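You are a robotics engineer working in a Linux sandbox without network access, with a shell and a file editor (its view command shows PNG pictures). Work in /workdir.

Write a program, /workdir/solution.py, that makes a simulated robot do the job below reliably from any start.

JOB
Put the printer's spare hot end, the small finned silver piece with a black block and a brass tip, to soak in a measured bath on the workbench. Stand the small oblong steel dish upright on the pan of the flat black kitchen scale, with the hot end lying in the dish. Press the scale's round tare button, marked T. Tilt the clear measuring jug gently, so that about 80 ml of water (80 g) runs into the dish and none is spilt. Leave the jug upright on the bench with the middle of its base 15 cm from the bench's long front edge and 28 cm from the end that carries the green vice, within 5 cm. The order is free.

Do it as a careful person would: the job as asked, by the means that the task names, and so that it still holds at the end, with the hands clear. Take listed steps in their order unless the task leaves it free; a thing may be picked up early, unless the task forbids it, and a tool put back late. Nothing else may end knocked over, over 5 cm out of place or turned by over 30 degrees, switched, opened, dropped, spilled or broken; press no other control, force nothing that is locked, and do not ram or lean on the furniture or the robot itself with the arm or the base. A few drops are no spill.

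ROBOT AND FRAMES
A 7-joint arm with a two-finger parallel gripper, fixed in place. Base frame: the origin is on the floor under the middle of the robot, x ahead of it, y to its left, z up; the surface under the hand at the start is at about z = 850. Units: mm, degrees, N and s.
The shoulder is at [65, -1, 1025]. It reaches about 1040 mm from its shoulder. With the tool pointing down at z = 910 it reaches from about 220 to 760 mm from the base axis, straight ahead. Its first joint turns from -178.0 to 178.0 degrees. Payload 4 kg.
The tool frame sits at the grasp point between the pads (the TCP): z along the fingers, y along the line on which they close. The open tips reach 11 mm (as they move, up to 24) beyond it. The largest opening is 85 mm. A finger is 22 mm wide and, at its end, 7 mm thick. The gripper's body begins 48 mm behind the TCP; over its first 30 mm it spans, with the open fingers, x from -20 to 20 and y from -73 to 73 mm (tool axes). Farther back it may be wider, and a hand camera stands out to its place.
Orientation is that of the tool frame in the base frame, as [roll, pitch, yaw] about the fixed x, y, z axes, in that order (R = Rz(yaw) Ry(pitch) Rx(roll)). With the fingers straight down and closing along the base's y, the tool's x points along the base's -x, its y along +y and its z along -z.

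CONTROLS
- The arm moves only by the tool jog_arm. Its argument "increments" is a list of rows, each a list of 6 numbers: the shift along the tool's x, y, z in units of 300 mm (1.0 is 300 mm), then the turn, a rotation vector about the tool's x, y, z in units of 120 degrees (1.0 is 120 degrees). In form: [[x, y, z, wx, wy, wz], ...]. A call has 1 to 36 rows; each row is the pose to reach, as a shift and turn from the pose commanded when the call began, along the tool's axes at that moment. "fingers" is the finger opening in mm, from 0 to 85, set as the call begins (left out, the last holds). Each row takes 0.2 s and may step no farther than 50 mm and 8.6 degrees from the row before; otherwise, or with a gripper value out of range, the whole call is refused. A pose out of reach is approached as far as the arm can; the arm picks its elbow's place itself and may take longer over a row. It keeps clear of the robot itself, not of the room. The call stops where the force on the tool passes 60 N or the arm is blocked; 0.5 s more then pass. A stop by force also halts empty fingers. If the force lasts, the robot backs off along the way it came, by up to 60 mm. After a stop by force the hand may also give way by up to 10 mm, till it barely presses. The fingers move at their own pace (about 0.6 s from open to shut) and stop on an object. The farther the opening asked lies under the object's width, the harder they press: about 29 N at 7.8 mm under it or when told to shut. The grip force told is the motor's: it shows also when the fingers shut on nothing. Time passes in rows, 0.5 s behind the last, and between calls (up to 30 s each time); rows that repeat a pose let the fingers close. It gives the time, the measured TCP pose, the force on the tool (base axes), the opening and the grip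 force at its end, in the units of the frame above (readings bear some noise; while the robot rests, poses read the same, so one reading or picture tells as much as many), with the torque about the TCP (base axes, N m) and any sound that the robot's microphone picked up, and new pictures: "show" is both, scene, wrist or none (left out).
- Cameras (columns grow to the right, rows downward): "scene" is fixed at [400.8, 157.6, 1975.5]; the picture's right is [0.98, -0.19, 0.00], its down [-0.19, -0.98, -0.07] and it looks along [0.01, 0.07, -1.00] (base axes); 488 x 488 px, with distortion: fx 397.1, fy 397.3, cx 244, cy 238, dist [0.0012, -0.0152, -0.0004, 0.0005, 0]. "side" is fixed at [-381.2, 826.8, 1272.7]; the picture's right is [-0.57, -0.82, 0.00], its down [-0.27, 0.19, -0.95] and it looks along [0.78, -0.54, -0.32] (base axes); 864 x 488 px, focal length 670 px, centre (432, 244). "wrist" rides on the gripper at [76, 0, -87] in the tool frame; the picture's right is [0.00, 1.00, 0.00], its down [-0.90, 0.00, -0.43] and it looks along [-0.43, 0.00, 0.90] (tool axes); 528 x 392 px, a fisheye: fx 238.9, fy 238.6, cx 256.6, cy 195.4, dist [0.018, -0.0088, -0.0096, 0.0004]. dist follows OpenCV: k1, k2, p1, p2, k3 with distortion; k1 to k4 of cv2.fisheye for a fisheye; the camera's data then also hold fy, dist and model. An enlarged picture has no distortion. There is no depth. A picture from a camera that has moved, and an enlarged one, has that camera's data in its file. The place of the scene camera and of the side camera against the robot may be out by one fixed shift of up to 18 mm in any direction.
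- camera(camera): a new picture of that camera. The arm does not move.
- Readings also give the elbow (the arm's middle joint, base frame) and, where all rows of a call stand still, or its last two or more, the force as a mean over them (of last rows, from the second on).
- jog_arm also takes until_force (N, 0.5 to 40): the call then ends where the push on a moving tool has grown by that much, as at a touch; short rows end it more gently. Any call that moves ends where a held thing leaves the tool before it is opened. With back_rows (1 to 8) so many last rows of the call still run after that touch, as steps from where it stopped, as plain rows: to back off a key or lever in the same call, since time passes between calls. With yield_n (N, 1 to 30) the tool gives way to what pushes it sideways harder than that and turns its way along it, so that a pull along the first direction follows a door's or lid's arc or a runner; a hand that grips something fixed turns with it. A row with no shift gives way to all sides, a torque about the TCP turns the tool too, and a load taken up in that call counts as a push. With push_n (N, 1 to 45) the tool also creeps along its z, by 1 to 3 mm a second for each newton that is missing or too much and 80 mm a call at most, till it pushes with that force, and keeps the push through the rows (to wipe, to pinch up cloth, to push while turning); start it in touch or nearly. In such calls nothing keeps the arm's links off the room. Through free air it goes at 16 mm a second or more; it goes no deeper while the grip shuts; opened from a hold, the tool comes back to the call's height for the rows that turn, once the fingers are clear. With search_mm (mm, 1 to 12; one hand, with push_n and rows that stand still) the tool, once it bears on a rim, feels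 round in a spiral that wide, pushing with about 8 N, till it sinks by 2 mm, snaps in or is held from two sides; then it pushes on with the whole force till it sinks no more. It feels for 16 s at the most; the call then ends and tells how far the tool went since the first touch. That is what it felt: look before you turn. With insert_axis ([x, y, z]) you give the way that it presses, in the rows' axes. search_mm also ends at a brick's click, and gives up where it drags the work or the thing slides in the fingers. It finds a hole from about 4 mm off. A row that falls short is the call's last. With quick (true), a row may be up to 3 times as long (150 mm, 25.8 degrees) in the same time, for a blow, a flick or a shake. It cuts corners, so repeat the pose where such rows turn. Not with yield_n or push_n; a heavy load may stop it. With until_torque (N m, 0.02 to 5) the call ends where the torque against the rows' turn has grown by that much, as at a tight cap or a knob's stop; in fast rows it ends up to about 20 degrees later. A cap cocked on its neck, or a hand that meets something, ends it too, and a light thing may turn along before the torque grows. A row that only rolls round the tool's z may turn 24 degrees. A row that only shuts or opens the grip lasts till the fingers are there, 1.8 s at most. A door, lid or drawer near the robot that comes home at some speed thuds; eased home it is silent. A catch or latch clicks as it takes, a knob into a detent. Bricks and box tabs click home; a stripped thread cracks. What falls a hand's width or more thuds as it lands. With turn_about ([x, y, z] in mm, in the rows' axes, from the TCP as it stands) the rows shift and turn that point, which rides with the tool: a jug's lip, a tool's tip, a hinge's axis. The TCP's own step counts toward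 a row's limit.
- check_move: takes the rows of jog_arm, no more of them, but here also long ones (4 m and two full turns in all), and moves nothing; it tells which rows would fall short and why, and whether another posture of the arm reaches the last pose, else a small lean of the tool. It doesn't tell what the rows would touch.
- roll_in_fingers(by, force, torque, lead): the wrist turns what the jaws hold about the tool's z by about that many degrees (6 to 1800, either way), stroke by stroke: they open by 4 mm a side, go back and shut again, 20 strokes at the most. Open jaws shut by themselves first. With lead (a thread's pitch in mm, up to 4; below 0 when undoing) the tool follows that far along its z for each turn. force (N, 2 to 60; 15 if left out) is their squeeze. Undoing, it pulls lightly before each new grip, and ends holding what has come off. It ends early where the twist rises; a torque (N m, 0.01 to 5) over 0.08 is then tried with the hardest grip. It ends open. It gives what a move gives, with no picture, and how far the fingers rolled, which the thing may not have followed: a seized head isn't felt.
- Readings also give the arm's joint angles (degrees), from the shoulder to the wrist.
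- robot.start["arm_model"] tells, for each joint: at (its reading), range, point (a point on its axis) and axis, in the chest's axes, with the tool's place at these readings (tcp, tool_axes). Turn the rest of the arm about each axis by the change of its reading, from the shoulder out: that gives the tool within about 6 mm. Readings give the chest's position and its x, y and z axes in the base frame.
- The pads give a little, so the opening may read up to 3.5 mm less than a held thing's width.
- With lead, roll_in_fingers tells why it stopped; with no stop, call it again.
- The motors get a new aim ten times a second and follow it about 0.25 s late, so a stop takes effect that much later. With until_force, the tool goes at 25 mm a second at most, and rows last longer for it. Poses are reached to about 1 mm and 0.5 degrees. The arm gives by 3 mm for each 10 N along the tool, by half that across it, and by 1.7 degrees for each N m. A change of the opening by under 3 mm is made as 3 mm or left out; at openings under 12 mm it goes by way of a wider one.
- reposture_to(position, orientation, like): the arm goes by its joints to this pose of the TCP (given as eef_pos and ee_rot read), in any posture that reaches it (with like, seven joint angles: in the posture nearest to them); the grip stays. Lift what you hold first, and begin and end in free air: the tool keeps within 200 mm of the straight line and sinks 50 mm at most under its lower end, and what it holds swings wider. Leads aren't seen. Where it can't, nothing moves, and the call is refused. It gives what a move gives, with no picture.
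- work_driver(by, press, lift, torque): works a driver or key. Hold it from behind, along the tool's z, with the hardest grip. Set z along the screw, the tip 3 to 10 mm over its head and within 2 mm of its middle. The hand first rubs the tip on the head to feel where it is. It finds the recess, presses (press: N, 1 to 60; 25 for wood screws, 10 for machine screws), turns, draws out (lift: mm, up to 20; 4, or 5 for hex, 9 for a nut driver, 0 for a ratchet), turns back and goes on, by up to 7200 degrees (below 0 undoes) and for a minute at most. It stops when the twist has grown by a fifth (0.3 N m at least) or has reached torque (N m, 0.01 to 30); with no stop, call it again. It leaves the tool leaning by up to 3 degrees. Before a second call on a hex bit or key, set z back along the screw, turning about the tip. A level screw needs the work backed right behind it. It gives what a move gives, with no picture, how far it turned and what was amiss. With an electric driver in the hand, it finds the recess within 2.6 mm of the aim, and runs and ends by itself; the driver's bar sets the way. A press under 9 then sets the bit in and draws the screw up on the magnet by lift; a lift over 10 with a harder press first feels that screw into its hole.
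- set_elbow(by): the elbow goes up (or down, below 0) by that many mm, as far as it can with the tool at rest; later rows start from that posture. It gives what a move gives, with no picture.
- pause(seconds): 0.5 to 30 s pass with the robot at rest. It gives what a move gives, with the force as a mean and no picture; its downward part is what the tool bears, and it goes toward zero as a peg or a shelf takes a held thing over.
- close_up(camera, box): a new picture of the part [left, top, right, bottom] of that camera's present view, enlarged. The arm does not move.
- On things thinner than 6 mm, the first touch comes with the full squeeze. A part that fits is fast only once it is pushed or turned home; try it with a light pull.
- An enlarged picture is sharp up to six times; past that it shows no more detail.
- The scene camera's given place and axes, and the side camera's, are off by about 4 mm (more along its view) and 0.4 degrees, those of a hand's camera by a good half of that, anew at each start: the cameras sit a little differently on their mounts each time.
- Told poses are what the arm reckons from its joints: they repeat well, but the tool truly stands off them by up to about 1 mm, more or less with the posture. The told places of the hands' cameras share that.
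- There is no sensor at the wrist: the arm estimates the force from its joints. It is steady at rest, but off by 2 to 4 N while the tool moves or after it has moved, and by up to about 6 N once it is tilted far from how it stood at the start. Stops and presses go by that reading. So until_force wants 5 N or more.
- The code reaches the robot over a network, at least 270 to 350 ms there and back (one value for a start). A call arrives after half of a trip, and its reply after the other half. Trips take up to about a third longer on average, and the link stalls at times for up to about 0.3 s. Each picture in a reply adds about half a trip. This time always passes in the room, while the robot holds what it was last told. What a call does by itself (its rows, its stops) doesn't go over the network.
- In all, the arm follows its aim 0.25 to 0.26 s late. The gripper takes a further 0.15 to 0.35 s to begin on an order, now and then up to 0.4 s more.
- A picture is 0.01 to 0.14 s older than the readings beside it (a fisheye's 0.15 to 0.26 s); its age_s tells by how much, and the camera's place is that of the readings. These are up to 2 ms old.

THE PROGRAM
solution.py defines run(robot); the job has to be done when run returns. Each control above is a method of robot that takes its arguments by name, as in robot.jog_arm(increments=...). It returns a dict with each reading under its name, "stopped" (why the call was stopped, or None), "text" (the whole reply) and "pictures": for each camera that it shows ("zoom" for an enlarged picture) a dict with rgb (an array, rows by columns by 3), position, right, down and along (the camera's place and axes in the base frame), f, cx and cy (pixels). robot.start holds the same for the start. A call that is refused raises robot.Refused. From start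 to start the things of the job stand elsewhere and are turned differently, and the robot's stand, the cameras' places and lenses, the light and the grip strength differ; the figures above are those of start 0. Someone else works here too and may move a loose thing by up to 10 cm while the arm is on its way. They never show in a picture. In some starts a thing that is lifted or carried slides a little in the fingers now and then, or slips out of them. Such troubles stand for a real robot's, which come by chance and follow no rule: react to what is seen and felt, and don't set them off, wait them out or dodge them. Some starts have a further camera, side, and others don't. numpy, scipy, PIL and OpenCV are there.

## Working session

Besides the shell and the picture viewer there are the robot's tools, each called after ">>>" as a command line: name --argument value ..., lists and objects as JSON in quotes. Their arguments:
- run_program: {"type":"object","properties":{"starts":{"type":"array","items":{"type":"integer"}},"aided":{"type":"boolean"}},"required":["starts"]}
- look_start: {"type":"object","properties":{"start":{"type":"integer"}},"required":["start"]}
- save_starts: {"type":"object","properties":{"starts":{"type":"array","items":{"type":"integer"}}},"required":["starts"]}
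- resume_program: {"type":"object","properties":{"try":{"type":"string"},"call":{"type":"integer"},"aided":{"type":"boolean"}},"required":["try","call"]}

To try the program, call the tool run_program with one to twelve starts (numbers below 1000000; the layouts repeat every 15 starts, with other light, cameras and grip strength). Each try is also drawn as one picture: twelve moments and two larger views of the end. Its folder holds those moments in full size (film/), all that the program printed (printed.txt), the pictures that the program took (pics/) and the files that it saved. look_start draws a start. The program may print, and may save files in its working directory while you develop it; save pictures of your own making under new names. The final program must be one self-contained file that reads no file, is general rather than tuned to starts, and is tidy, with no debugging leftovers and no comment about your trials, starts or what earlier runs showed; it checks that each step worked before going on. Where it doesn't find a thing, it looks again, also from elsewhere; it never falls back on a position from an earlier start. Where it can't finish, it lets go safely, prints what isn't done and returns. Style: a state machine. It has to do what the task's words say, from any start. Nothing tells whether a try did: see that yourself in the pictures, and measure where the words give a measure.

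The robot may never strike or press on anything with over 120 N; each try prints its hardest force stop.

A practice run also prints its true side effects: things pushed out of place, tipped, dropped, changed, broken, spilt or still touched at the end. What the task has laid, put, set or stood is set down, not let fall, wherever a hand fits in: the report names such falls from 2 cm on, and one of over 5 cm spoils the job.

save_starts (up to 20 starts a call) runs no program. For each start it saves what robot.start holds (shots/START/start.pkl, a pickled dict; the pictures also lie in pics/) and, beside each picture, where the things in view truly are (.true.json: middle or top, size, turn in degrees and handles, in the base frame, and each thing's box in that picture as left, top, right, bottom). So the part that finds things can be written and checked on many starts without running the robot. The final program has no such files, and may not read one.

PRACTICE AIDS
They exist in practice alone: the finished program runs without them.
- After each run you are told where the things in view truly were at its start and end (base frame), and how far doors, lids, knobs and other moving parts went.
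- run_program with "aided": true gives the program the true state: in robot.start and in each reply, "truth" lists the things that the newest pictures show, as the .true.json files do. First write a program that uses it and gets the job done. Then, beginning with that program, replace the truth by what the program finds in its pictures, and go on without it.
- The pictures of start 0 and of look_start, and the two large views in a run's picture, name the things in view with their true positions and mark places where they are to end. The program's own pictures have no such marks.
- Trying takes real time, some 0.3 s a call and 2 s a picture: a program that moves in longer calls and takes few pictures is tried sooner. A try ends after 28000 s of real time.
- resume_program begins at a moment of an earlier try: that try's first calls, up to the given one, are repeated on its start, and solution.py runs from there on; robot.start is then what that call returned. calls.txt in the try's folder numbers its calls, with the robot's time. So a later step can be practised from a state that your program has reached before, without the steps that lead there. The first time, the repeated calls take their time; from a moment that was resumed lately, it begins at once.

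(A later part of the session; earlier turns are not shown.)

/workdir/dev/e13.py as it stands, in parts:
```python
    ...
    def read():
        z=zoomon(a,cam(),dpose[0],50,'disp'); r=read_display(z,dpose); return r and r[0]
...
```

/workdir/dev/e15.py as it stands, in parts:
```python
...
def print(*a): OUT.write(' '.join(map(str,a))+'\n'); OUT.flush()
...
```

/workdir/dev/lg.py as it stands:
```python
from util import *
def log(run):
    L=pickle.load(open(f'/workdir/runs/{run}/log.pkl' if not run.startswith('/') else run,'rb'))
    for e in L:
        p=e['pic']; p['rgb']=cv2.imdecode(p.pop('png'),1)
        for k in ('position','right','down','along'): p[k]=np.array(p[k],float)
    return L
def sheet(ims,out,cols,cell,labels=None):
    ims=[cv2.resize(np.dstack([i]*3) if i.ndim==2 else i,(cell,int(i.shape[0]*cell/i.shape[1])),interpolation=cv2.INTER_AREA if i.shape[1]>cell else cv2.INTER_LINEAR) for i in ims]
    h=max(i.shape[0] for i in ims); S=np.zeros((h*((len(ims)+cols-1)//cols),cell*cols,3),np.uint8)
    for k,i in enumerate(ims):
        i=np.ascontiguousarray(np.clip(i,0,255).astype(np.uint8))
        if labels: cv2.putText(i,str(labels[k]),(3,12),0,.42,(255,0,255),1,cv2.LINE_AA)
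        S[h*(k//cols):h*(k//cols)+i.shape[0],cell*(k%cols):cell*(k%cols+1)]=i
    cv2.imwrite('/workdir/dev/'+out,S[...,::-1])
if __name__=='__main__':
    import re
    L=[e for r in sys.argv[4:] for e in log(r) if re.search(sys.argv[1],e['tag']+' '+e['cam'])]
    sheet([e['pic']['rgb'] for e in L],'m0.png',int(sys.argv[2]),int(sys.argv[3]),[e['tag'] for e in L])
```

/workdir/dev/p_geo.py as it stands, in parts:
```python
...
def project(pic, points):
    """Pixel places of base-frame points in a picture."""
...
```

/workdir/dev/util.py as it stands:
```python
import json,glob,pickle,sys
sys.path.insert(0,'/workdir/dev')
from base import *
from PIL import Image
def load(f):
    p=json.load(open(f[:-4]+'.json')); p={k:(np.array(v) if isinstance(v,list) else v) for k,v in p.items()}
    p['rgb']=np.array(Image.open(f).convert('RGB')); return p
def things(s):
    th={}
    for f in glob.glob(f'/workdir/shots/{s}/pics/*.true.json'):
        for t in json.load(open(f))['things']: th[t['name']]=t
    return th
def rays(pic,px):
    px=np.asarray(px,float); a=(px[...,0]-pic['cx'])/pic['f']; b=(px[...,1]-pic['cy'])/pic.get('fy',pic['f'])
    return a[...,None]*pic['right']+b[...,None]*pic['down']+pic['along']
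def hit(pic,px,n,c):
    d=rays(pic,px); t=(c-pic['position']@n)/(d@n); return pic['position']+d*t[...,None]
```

View /workdir/dev/m0.png

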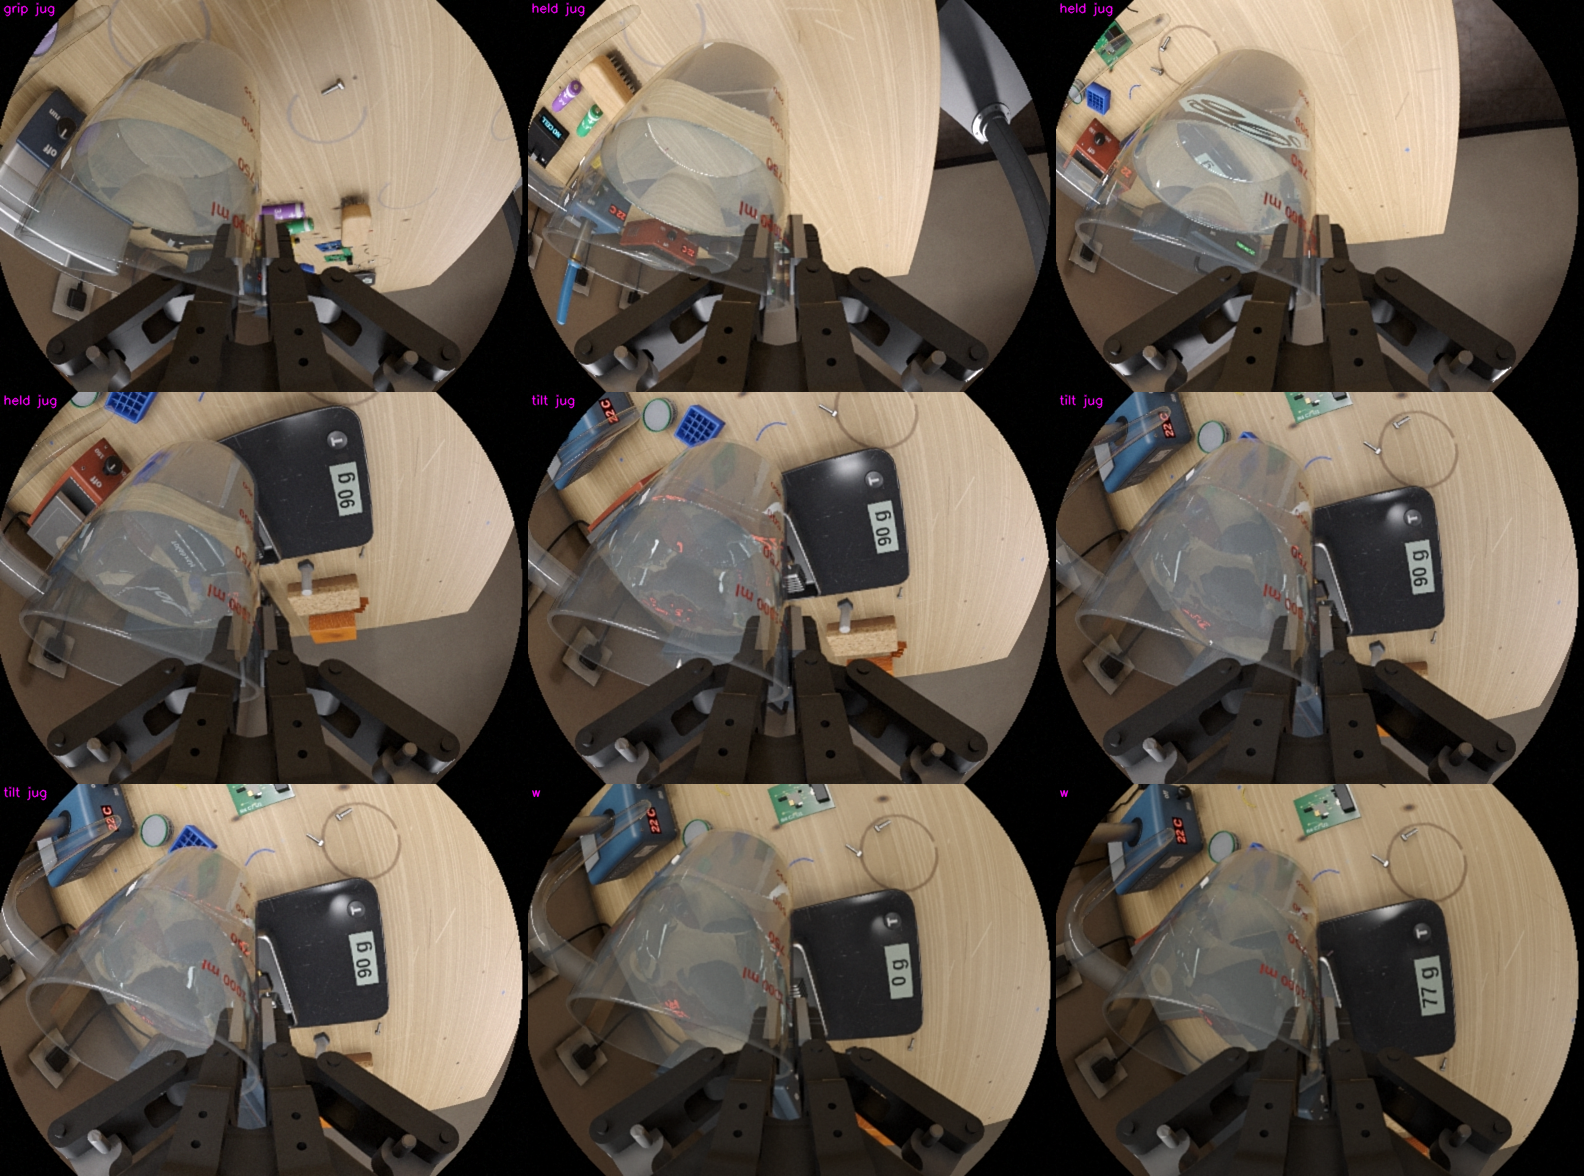

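```bash
cd /workdir/dev; python - <<'E'
from lg import *
ims=[load(f'/workdir/shots/{s}/pics/000_scene.png')['rgb'] for s in range(20)]
sheet(ims,'m0.png',5,310,list(range(20)))
K=[e for r in (0,2,8,12) for e in log(f'018_start{r}') if e['tag'].startswith('lookz')]
sheet([e['pic']['rgb'] for e in K[:6]],'m1.png',3,528,[e['tag'] for e in K])
E
```

```text
(no output)
```

View /workdir/dev/m0.png

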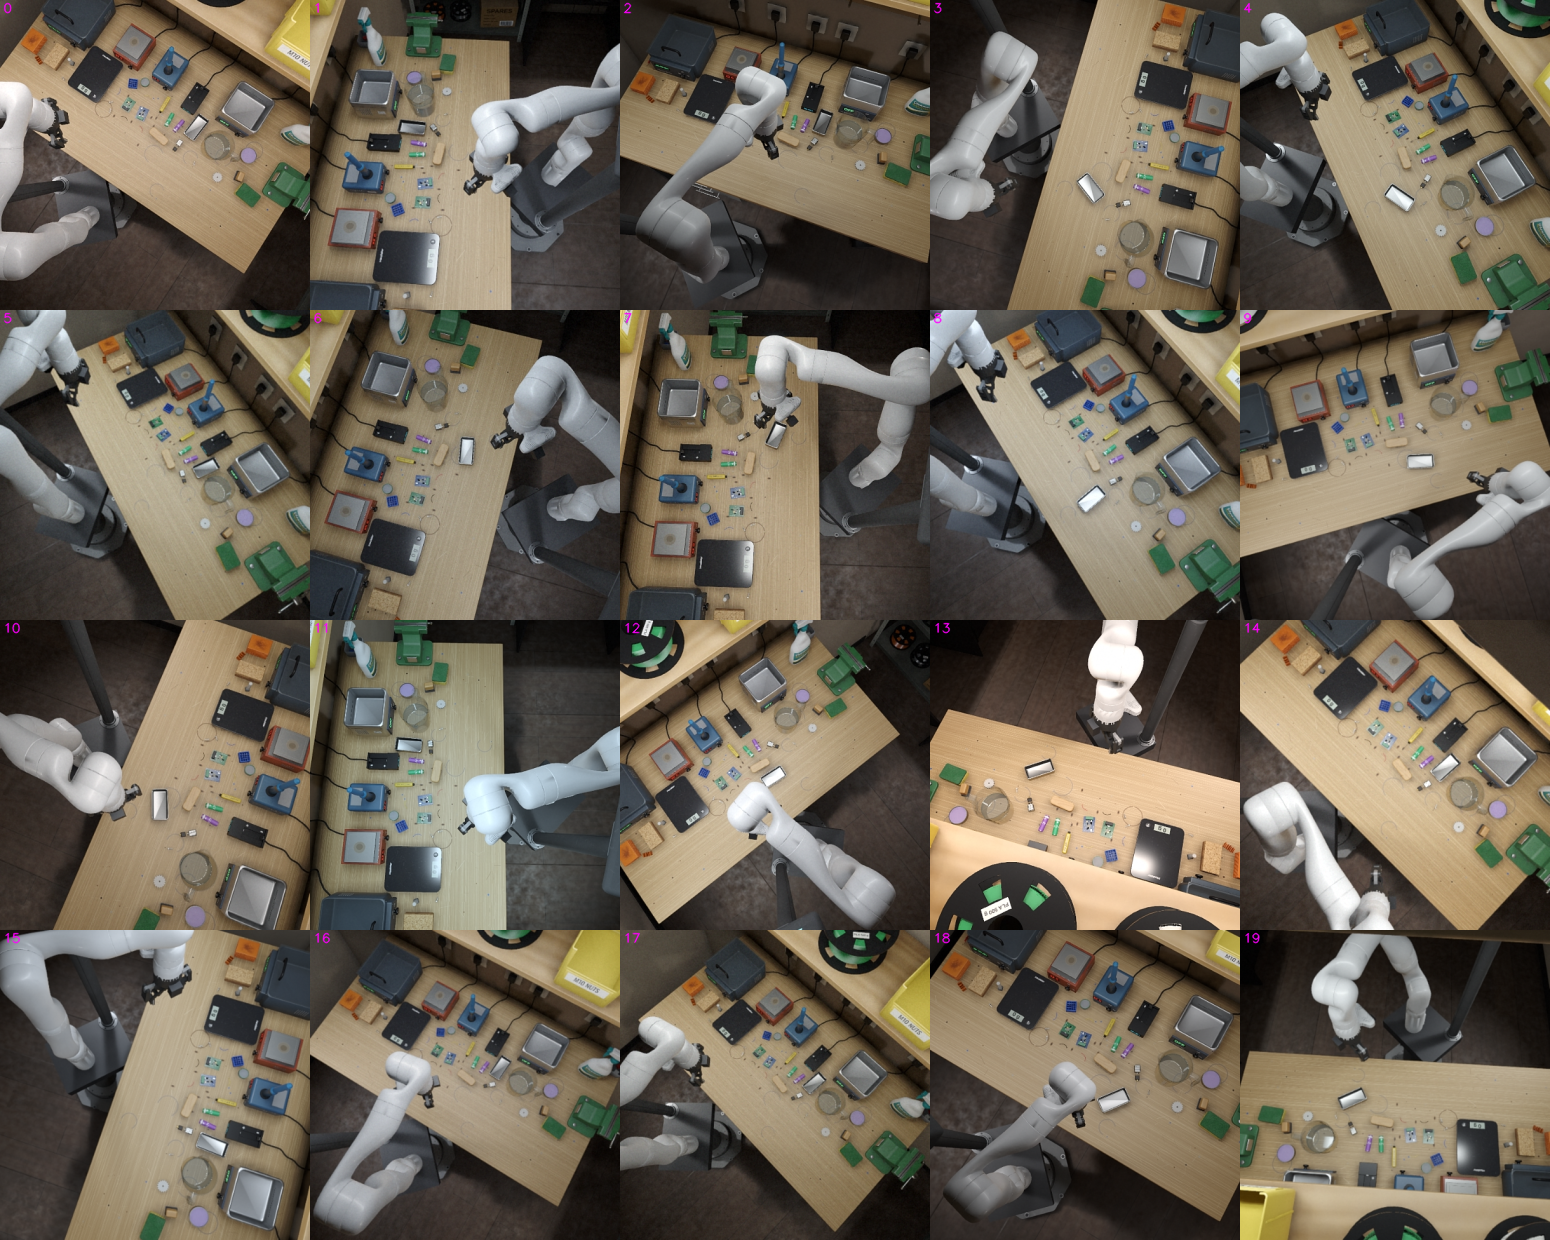

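View /workdir/dev/m1.png

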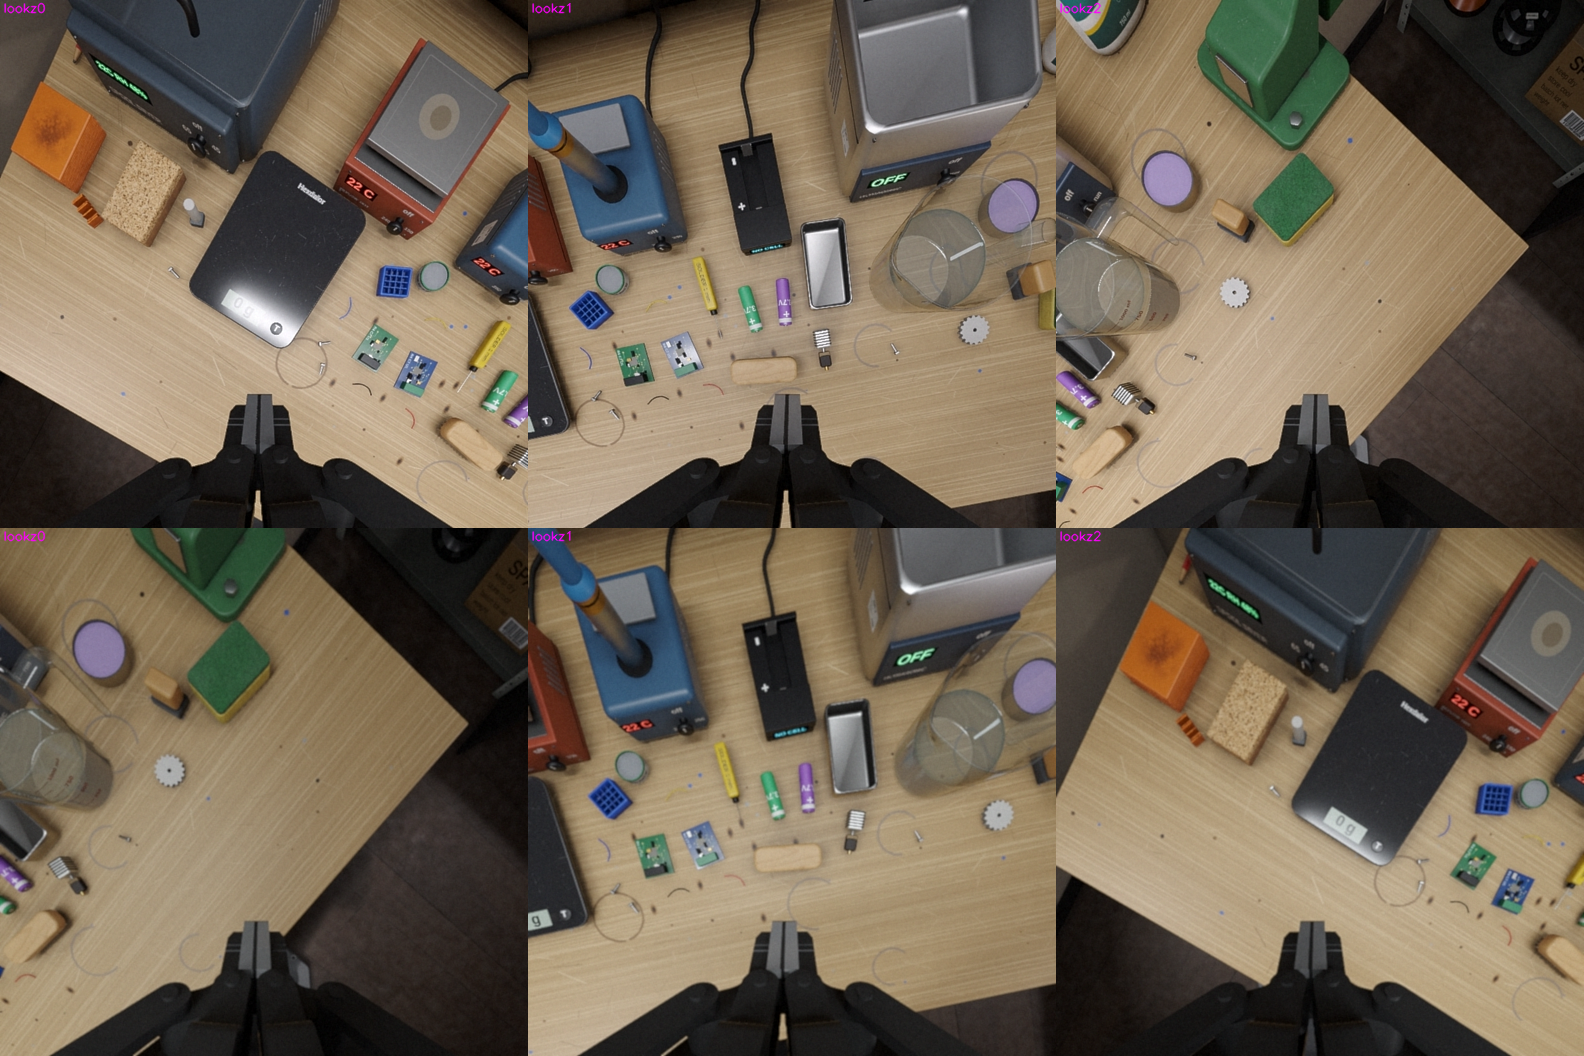

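```bash
cd /workdir/dev; python - <<'E'
from lg import *
K=[[e for e in log(r) if e['tag']=='nearz measuring jug'][0] for r in ('019_start0','019_start25','019_start4','019_start8','019_start11','019_start21')]
sheet([e['pic']['rgb'] for e in K],'m0.png',3,528,[e['tag'] for e in K])
E
```

```text
(no output)
```

View /workdir/dev/m0.png

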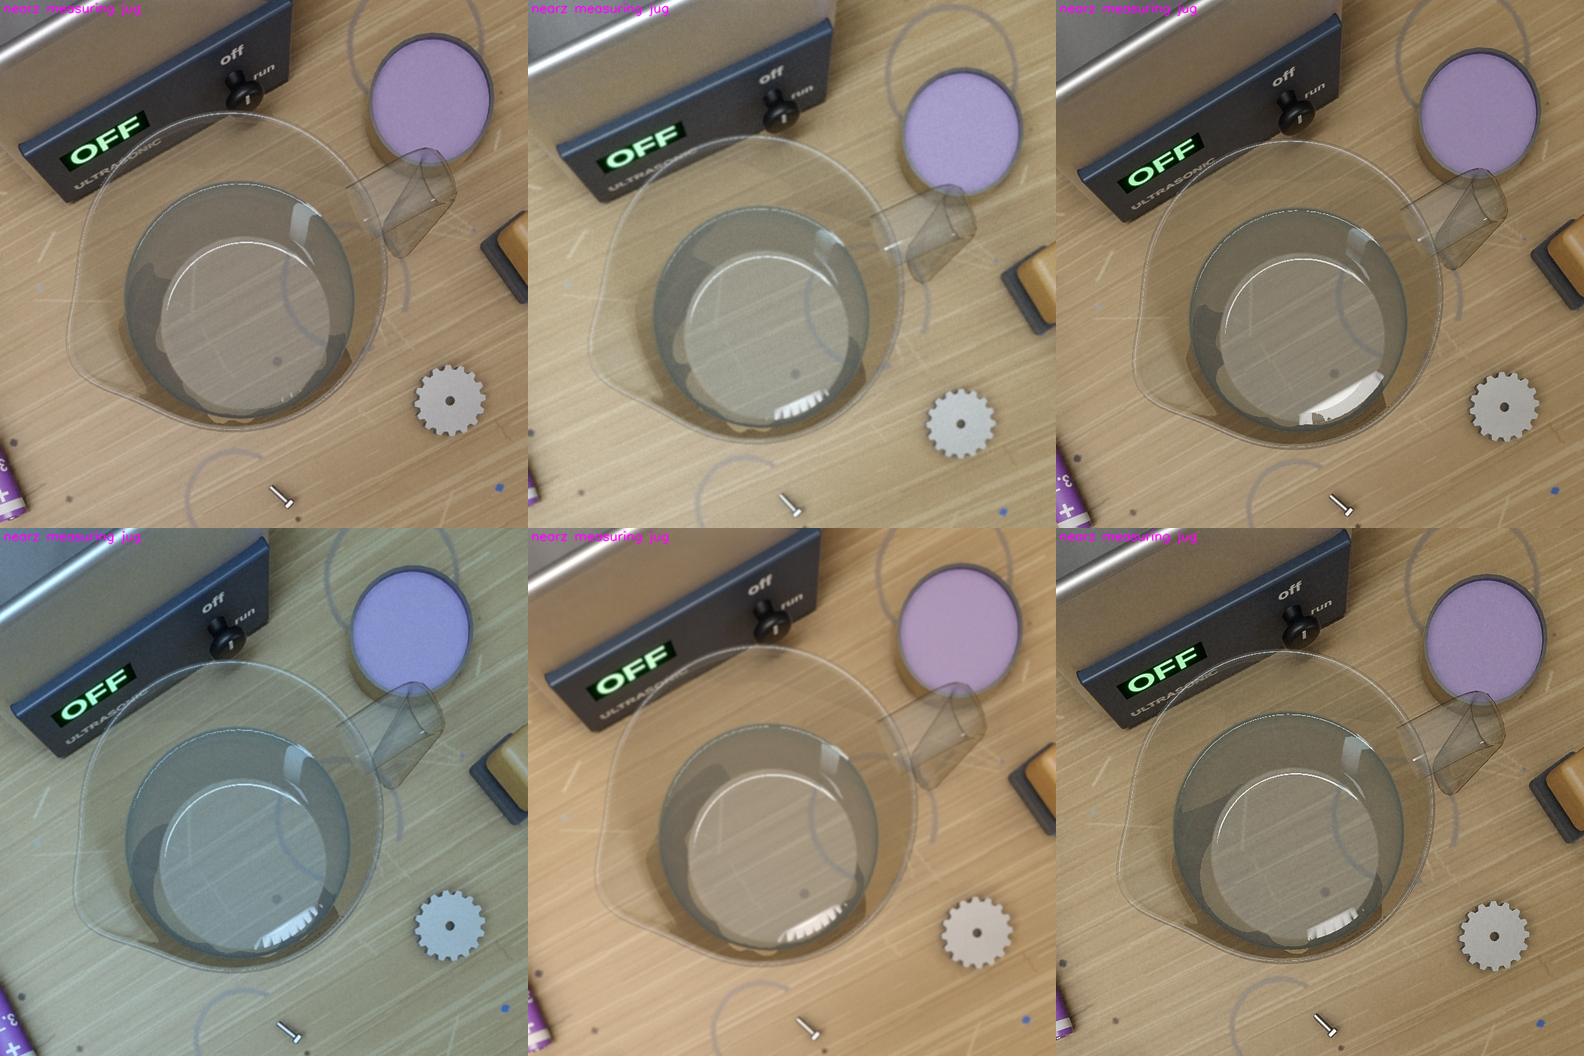

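```bash
cd /workdir/dev; cat > p_see.py <<'E'


# ---------------------------------------------------------------- pictures

WOOD = np.float32([0.75, 0.60, 0.42])        # the bench top in white light


def wood_colour(rgb):
    """The commonest warm colour among a picture's brighter pixels."""
    pixels = cv2.blur(rgb, (3, 3))[::2, ::2].reshape(-1, 3).astype(np.float32) + 1
    pixels = pixels[pixels[:, 1] > np.percentile(pixels[:, 1], 45)]
    tint = np.log(pixels[:, ::2] / pixels[:, 1:2])
    counts, reds, blues = np.histogram2d(*tint.T, bins=60, range=[[-0.3, 0.9], [-1.0, 0.2]])
    counts *= np.clip((reds[:-1, None] - blues[None, :-1]) / 0.5, 0, 1)
    i, j = np.unravel_index(ndimage.gaussian_filter(counts, 2).argmax(), counts.shape)
    return np.median(pixels[np.hypot(*(tint - [reds[i] + 0.01, blues[j] + 0.01]).T) < 0.07], axis=0)


def ramp(x, zero, one):
    return np.clip((x - zero) / (one - zero), 0, 1)


def hand_mask(pic, mount, gap):
    """Where the robot's own fingers lie in a wrist picture, or a part of one."""
    raise NotImplementedError
E
python - <<'E'
exec(open('p_geo.py').read()); exec(open('p_see.py').read())
from lg import log,load,sheet
for s in range(20):
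    a=wood_colour(load(f'/workdir/shots/{s}/pics/000_scene.png')['rgb']); b=wood_colour(load(f'/workdir/shots/{s}/pics/000_wrist.png')['rgb'])
    print(s,a,np.log(a[::2]/a[1]).round(2),b,np.log(b[::2]/b[1]).round(2))
for r in ('018_start1','018_start8'):
  for e in log(r):
    if 'z' not in e['tag'] : a=wood_colour(e['pic']['rgb']); print(e['tag'],a,np.log(a[::2]/a[1]).round(2),end=' | ')
  print()
E
```

```text
0 [185. 160. 128.] [ 0.15 -0.22] [214. 191. 163.] [ 0.11 -0.16]
1 [180. 165. 139.] [ 0.09 -0.17] [208. 179. 148.] [ 0.15 -0.19]
2 [149. 132. 104.] [ 0.12 -0.24] [197. 178. 147.] [ 0.1  -0.19]
3 [171. 152. 120.] [ 0.12 -0.24] [171. 152. 124.] [ 0.12 -0.2 ]
4 [166. 151. 120.] [ 0.09 -0.23] [205. 183. 148.] [ 0.11 -0.21]
5 [175. 163. 135.] [ 0.07 -0.19] [211. 187. 151.] [ 0.12 -0.21]
6 [157. 145. 121.] [ 0.08 -0.18] [205. 181. 149.] [ 0.12 -0.19]
7 [172. 153. 122.] [ 0.12 -0.23] [196. 174. 139.] [ 0.12 -0.22]
8 [171. 161. 141.] [ 0.06 -0.13] [170. 181. 165.] [-0.06 -0.09]
9 [173. 156. 127.] [ 0.1  -0.21] [206. 188. 160.] [ 0.09 -0.16]
10 [169. 149. 119.] [ 0.13 -0.22] [201. 176. 144.] [ 0.13 -0.2 ]
11 [149. 144. 116.] [ 0.03 -0.22] [242. 210. 170.] [ 0.14 -0.21]
12 [190. 170. 139.] [ 0.11 -0.2 ] [185. 166. 141.] [ 0.11 -0.16]
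13 [233. 197. 157.] [ 0.17 -0.23] [213. 190. 156.] [ 0.11 -0.2 ]
14 [208. 184. 146.] [ 0.12 -0.23] [195. 166. 132.] [ 0.16 -0.23]
15 [172. 158. 131.] [ 0.08 -0.19] [186. 170. 140.] [ 0.09 -0.19]
16 [161. 144. 118.] [ 0.11 -0.2 ] [209. 195. 163.] [ 0.07 -0.18]
17 [165. 147. 115.] [ 0.12 -0.25] [204. 190. 158.] [ 0.07 -0.18]
18 [156. 138. 110.] [ 0.12 -0.23] [195. 176. 145.] [ 0.1  -0.19]
19 [174. 157. 126.] [ 0.1  -0.22] [188. 171. 142.] [ 0.09 -0.19]
start [180. 165. 139.] [ 0.09 -0.17] | start [208. 179. 148.] [ 0.15 -0.19] | start [141. 126. 104.] [ 0.11 -0.19] | look0 [198. 169. 140.] [ 0.16 -0.19] | look1 [192. 163. 130.] [ 0.16 -0.23] | look2 [183. 156. 126.] [ 0.16 -0.21] | near kitchen scale [214. 183. 151.] [ 0.16 -0.19] | near steel dish [185. 156. 124.] [ 0.17 -0.23] | pre dish [157. 132. 104.] [ 0.17 -0.24] | held dish [158. 132. 104.] [ 0.18 -0.24] | over dish [178. 151. 123.] [ 0.16 -0.21] | near spare hot end [196. 167. 136.] [ 0.16 -0.21] | pre hot [186. 157. 126.] [ 0.17 -0.22] | held hot [185. 157. 125.] [ 0.16 -0.23] | over hot [224. 192. 158.] [ 0.15 -0.19] | left hot [202. 173. 142.] [ 0.15 -0.2 ] | near steel dish [202. 173. 142.] [ 0.15 -0.2 ] | tared [204. 174. 141.] [ 0.16 -0.21] | near measuring jug [177. 148. 115.] [ 0.18 -0.25] | pre jug [199. 171. 142.] [ 0.15 -0.19] | grip jug [201. 172. 143.] [ 0.16 -0.18] | held jug [192. 164. 136.] [ 0.16 -0.19] | held jug [175. 150. 122.] [ 0.15 -0.21] | tilt jug [196. 168. 139.] [ 0.15 -0.19] | held jug [165. 141. 116.] [ 0.16 -0.2 ] | left jug [173. 147. 117.] [ 0.16 -0.23] | 
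start [171. 161. 141.] [ 0.06 -0.13] | start [170. 181. 165.] [-0.06 -0.09] | start [165. 152. 130.] [ 0.08 -0.16] | look0 [167. 176. 160.] [-0.05 -0.1 ] | look1 [168. 178. 162.] [-0.06 -0.09] | look2 [154. 162. 145.] [-0.05 -0.11] | near kitchen scale [158. 168. 153.] [-0.06 -0.09] | near steel dish [175. 187. 173.] [-0.07 -0.08] | pre dish [160. 171. 158.] [-0.07 -0.08] | held dish [159. 169. 157.] [-0.06 -0.07] | over dish [160. 170. 154.] [-0.06 -0.1 ] | near spare hot end [167. 178. 163.] [-0.06 -0.09] | pre hot [152. 162. 149.] [-0.06 -0.08] | held hot [167. 177. 164.] [-0.06 -0.08] | over hot [143. 149. 130.] [-0.04 -0.14] | left hot [139. 146. 127.] [-0.05 -0.14] | near steel dish [166. 175. 158.] [-0.05 -0.1 ] | tared [167. 179. 166.] [-0.07 -0.08] | near measuring jug [150. 158. 141.] [-0.05 -0.11] | 
```

```bash
cd /workdir/dev; cat > t_mask.py <<'E'
exec(open('p_geo.py').read())
from lg import log,load,sheet
import itertools
def hand_mask(pic,p,R,gap):
    mask=np.full(pic["rgb"].shape[:2],255,np.uint8); g=gap/2
    parts=[[(12,g-1,25),(12,g+11,25),(12,g-1,-15),(12,g+11,-15)],
           [(15,g+3,12),(15,g+15,12),(15,g+2,-30),(15,g+20,-30)],
           [(20,g+3,-22),(20,g+28,-18),(20,68,-62),(20,68,-95),(20,0,-95)],
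           [(32,0,-47),(32,45,-47),(32,45,-85),(32,0,-85)]]
    for part in parts:
        for side in (1,-1):
            corners=np.array([(x*s,y*side,z) for x,y,z in part for s in (1,-1)],float)
            pts=(corners[:,None]*np.linspace(0,1,5)[:,None,None,None]+corners[None]*np.linspace(1,0,5)[:,None,None,None]).reshape(-1,3)
            cv2.fillConvexPoly(mask,cv2.convexHull(np.clip(project(pic,p+pts@R.T),-3000,3000).astype(np.int32)),0)
    return mask
L=log('018_start1'); K=[[e for e in L if e['tag']==t][0] for t in ('look1','lookz1','pre dish','pre hot','held jug','held hot')]
ims=[]
for e in K:
    m=hand_mask(e['pic'],e['p'],e['R'],e['gap']); im=e['pic']['rgb'].copy(); im[cv2.Canny(m,50,100)>0]=(0,255,0); ims.append(im[:392] if im.shape[0]==392 else im[-392:])
sheet(ims,'m0.png',3,528)
for a,b in (('near steel dish','nearz steel dish'),('near kitchen scale','nearz kitchen scale'),('near spare hot end','nearz spare hot end')):
    a,b=[[e for e in L if e['tag']==t][0]['pic'] for t in (a,b)]
    ys,xs=np.mgrid[0:528:4,0:528:4]; d=(xs-b['cx'])[...,None]/b['f']*b['right']+(ys-b['cy'])[...,None]/b['f']*b['down']+b['along']
    px=project(a,b['position']+300*d); v=cv2.remap(a['rgb'],px.astype(np.float32),None,1); print(v.mean((0,1)),b['rgb'].mean((0,1)), np.abs(a['position']-b['position']).max(), np.abs(a['along']-b['along']).max())
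E
python t_mask.py
```

```text
[157.31 138.16 123.51] [142.15 122.95 108.37] 0.10000000000002274 0.00010000000000000286
[136.19 118.22 104.89] [102.25  87.24  75.69] 0.09999999999990905 0.00040000000000001146
[192.69 166.53 141.01] [165.41 140.86 115.94] 0.2999999999999545 0.0004000000000000002
```

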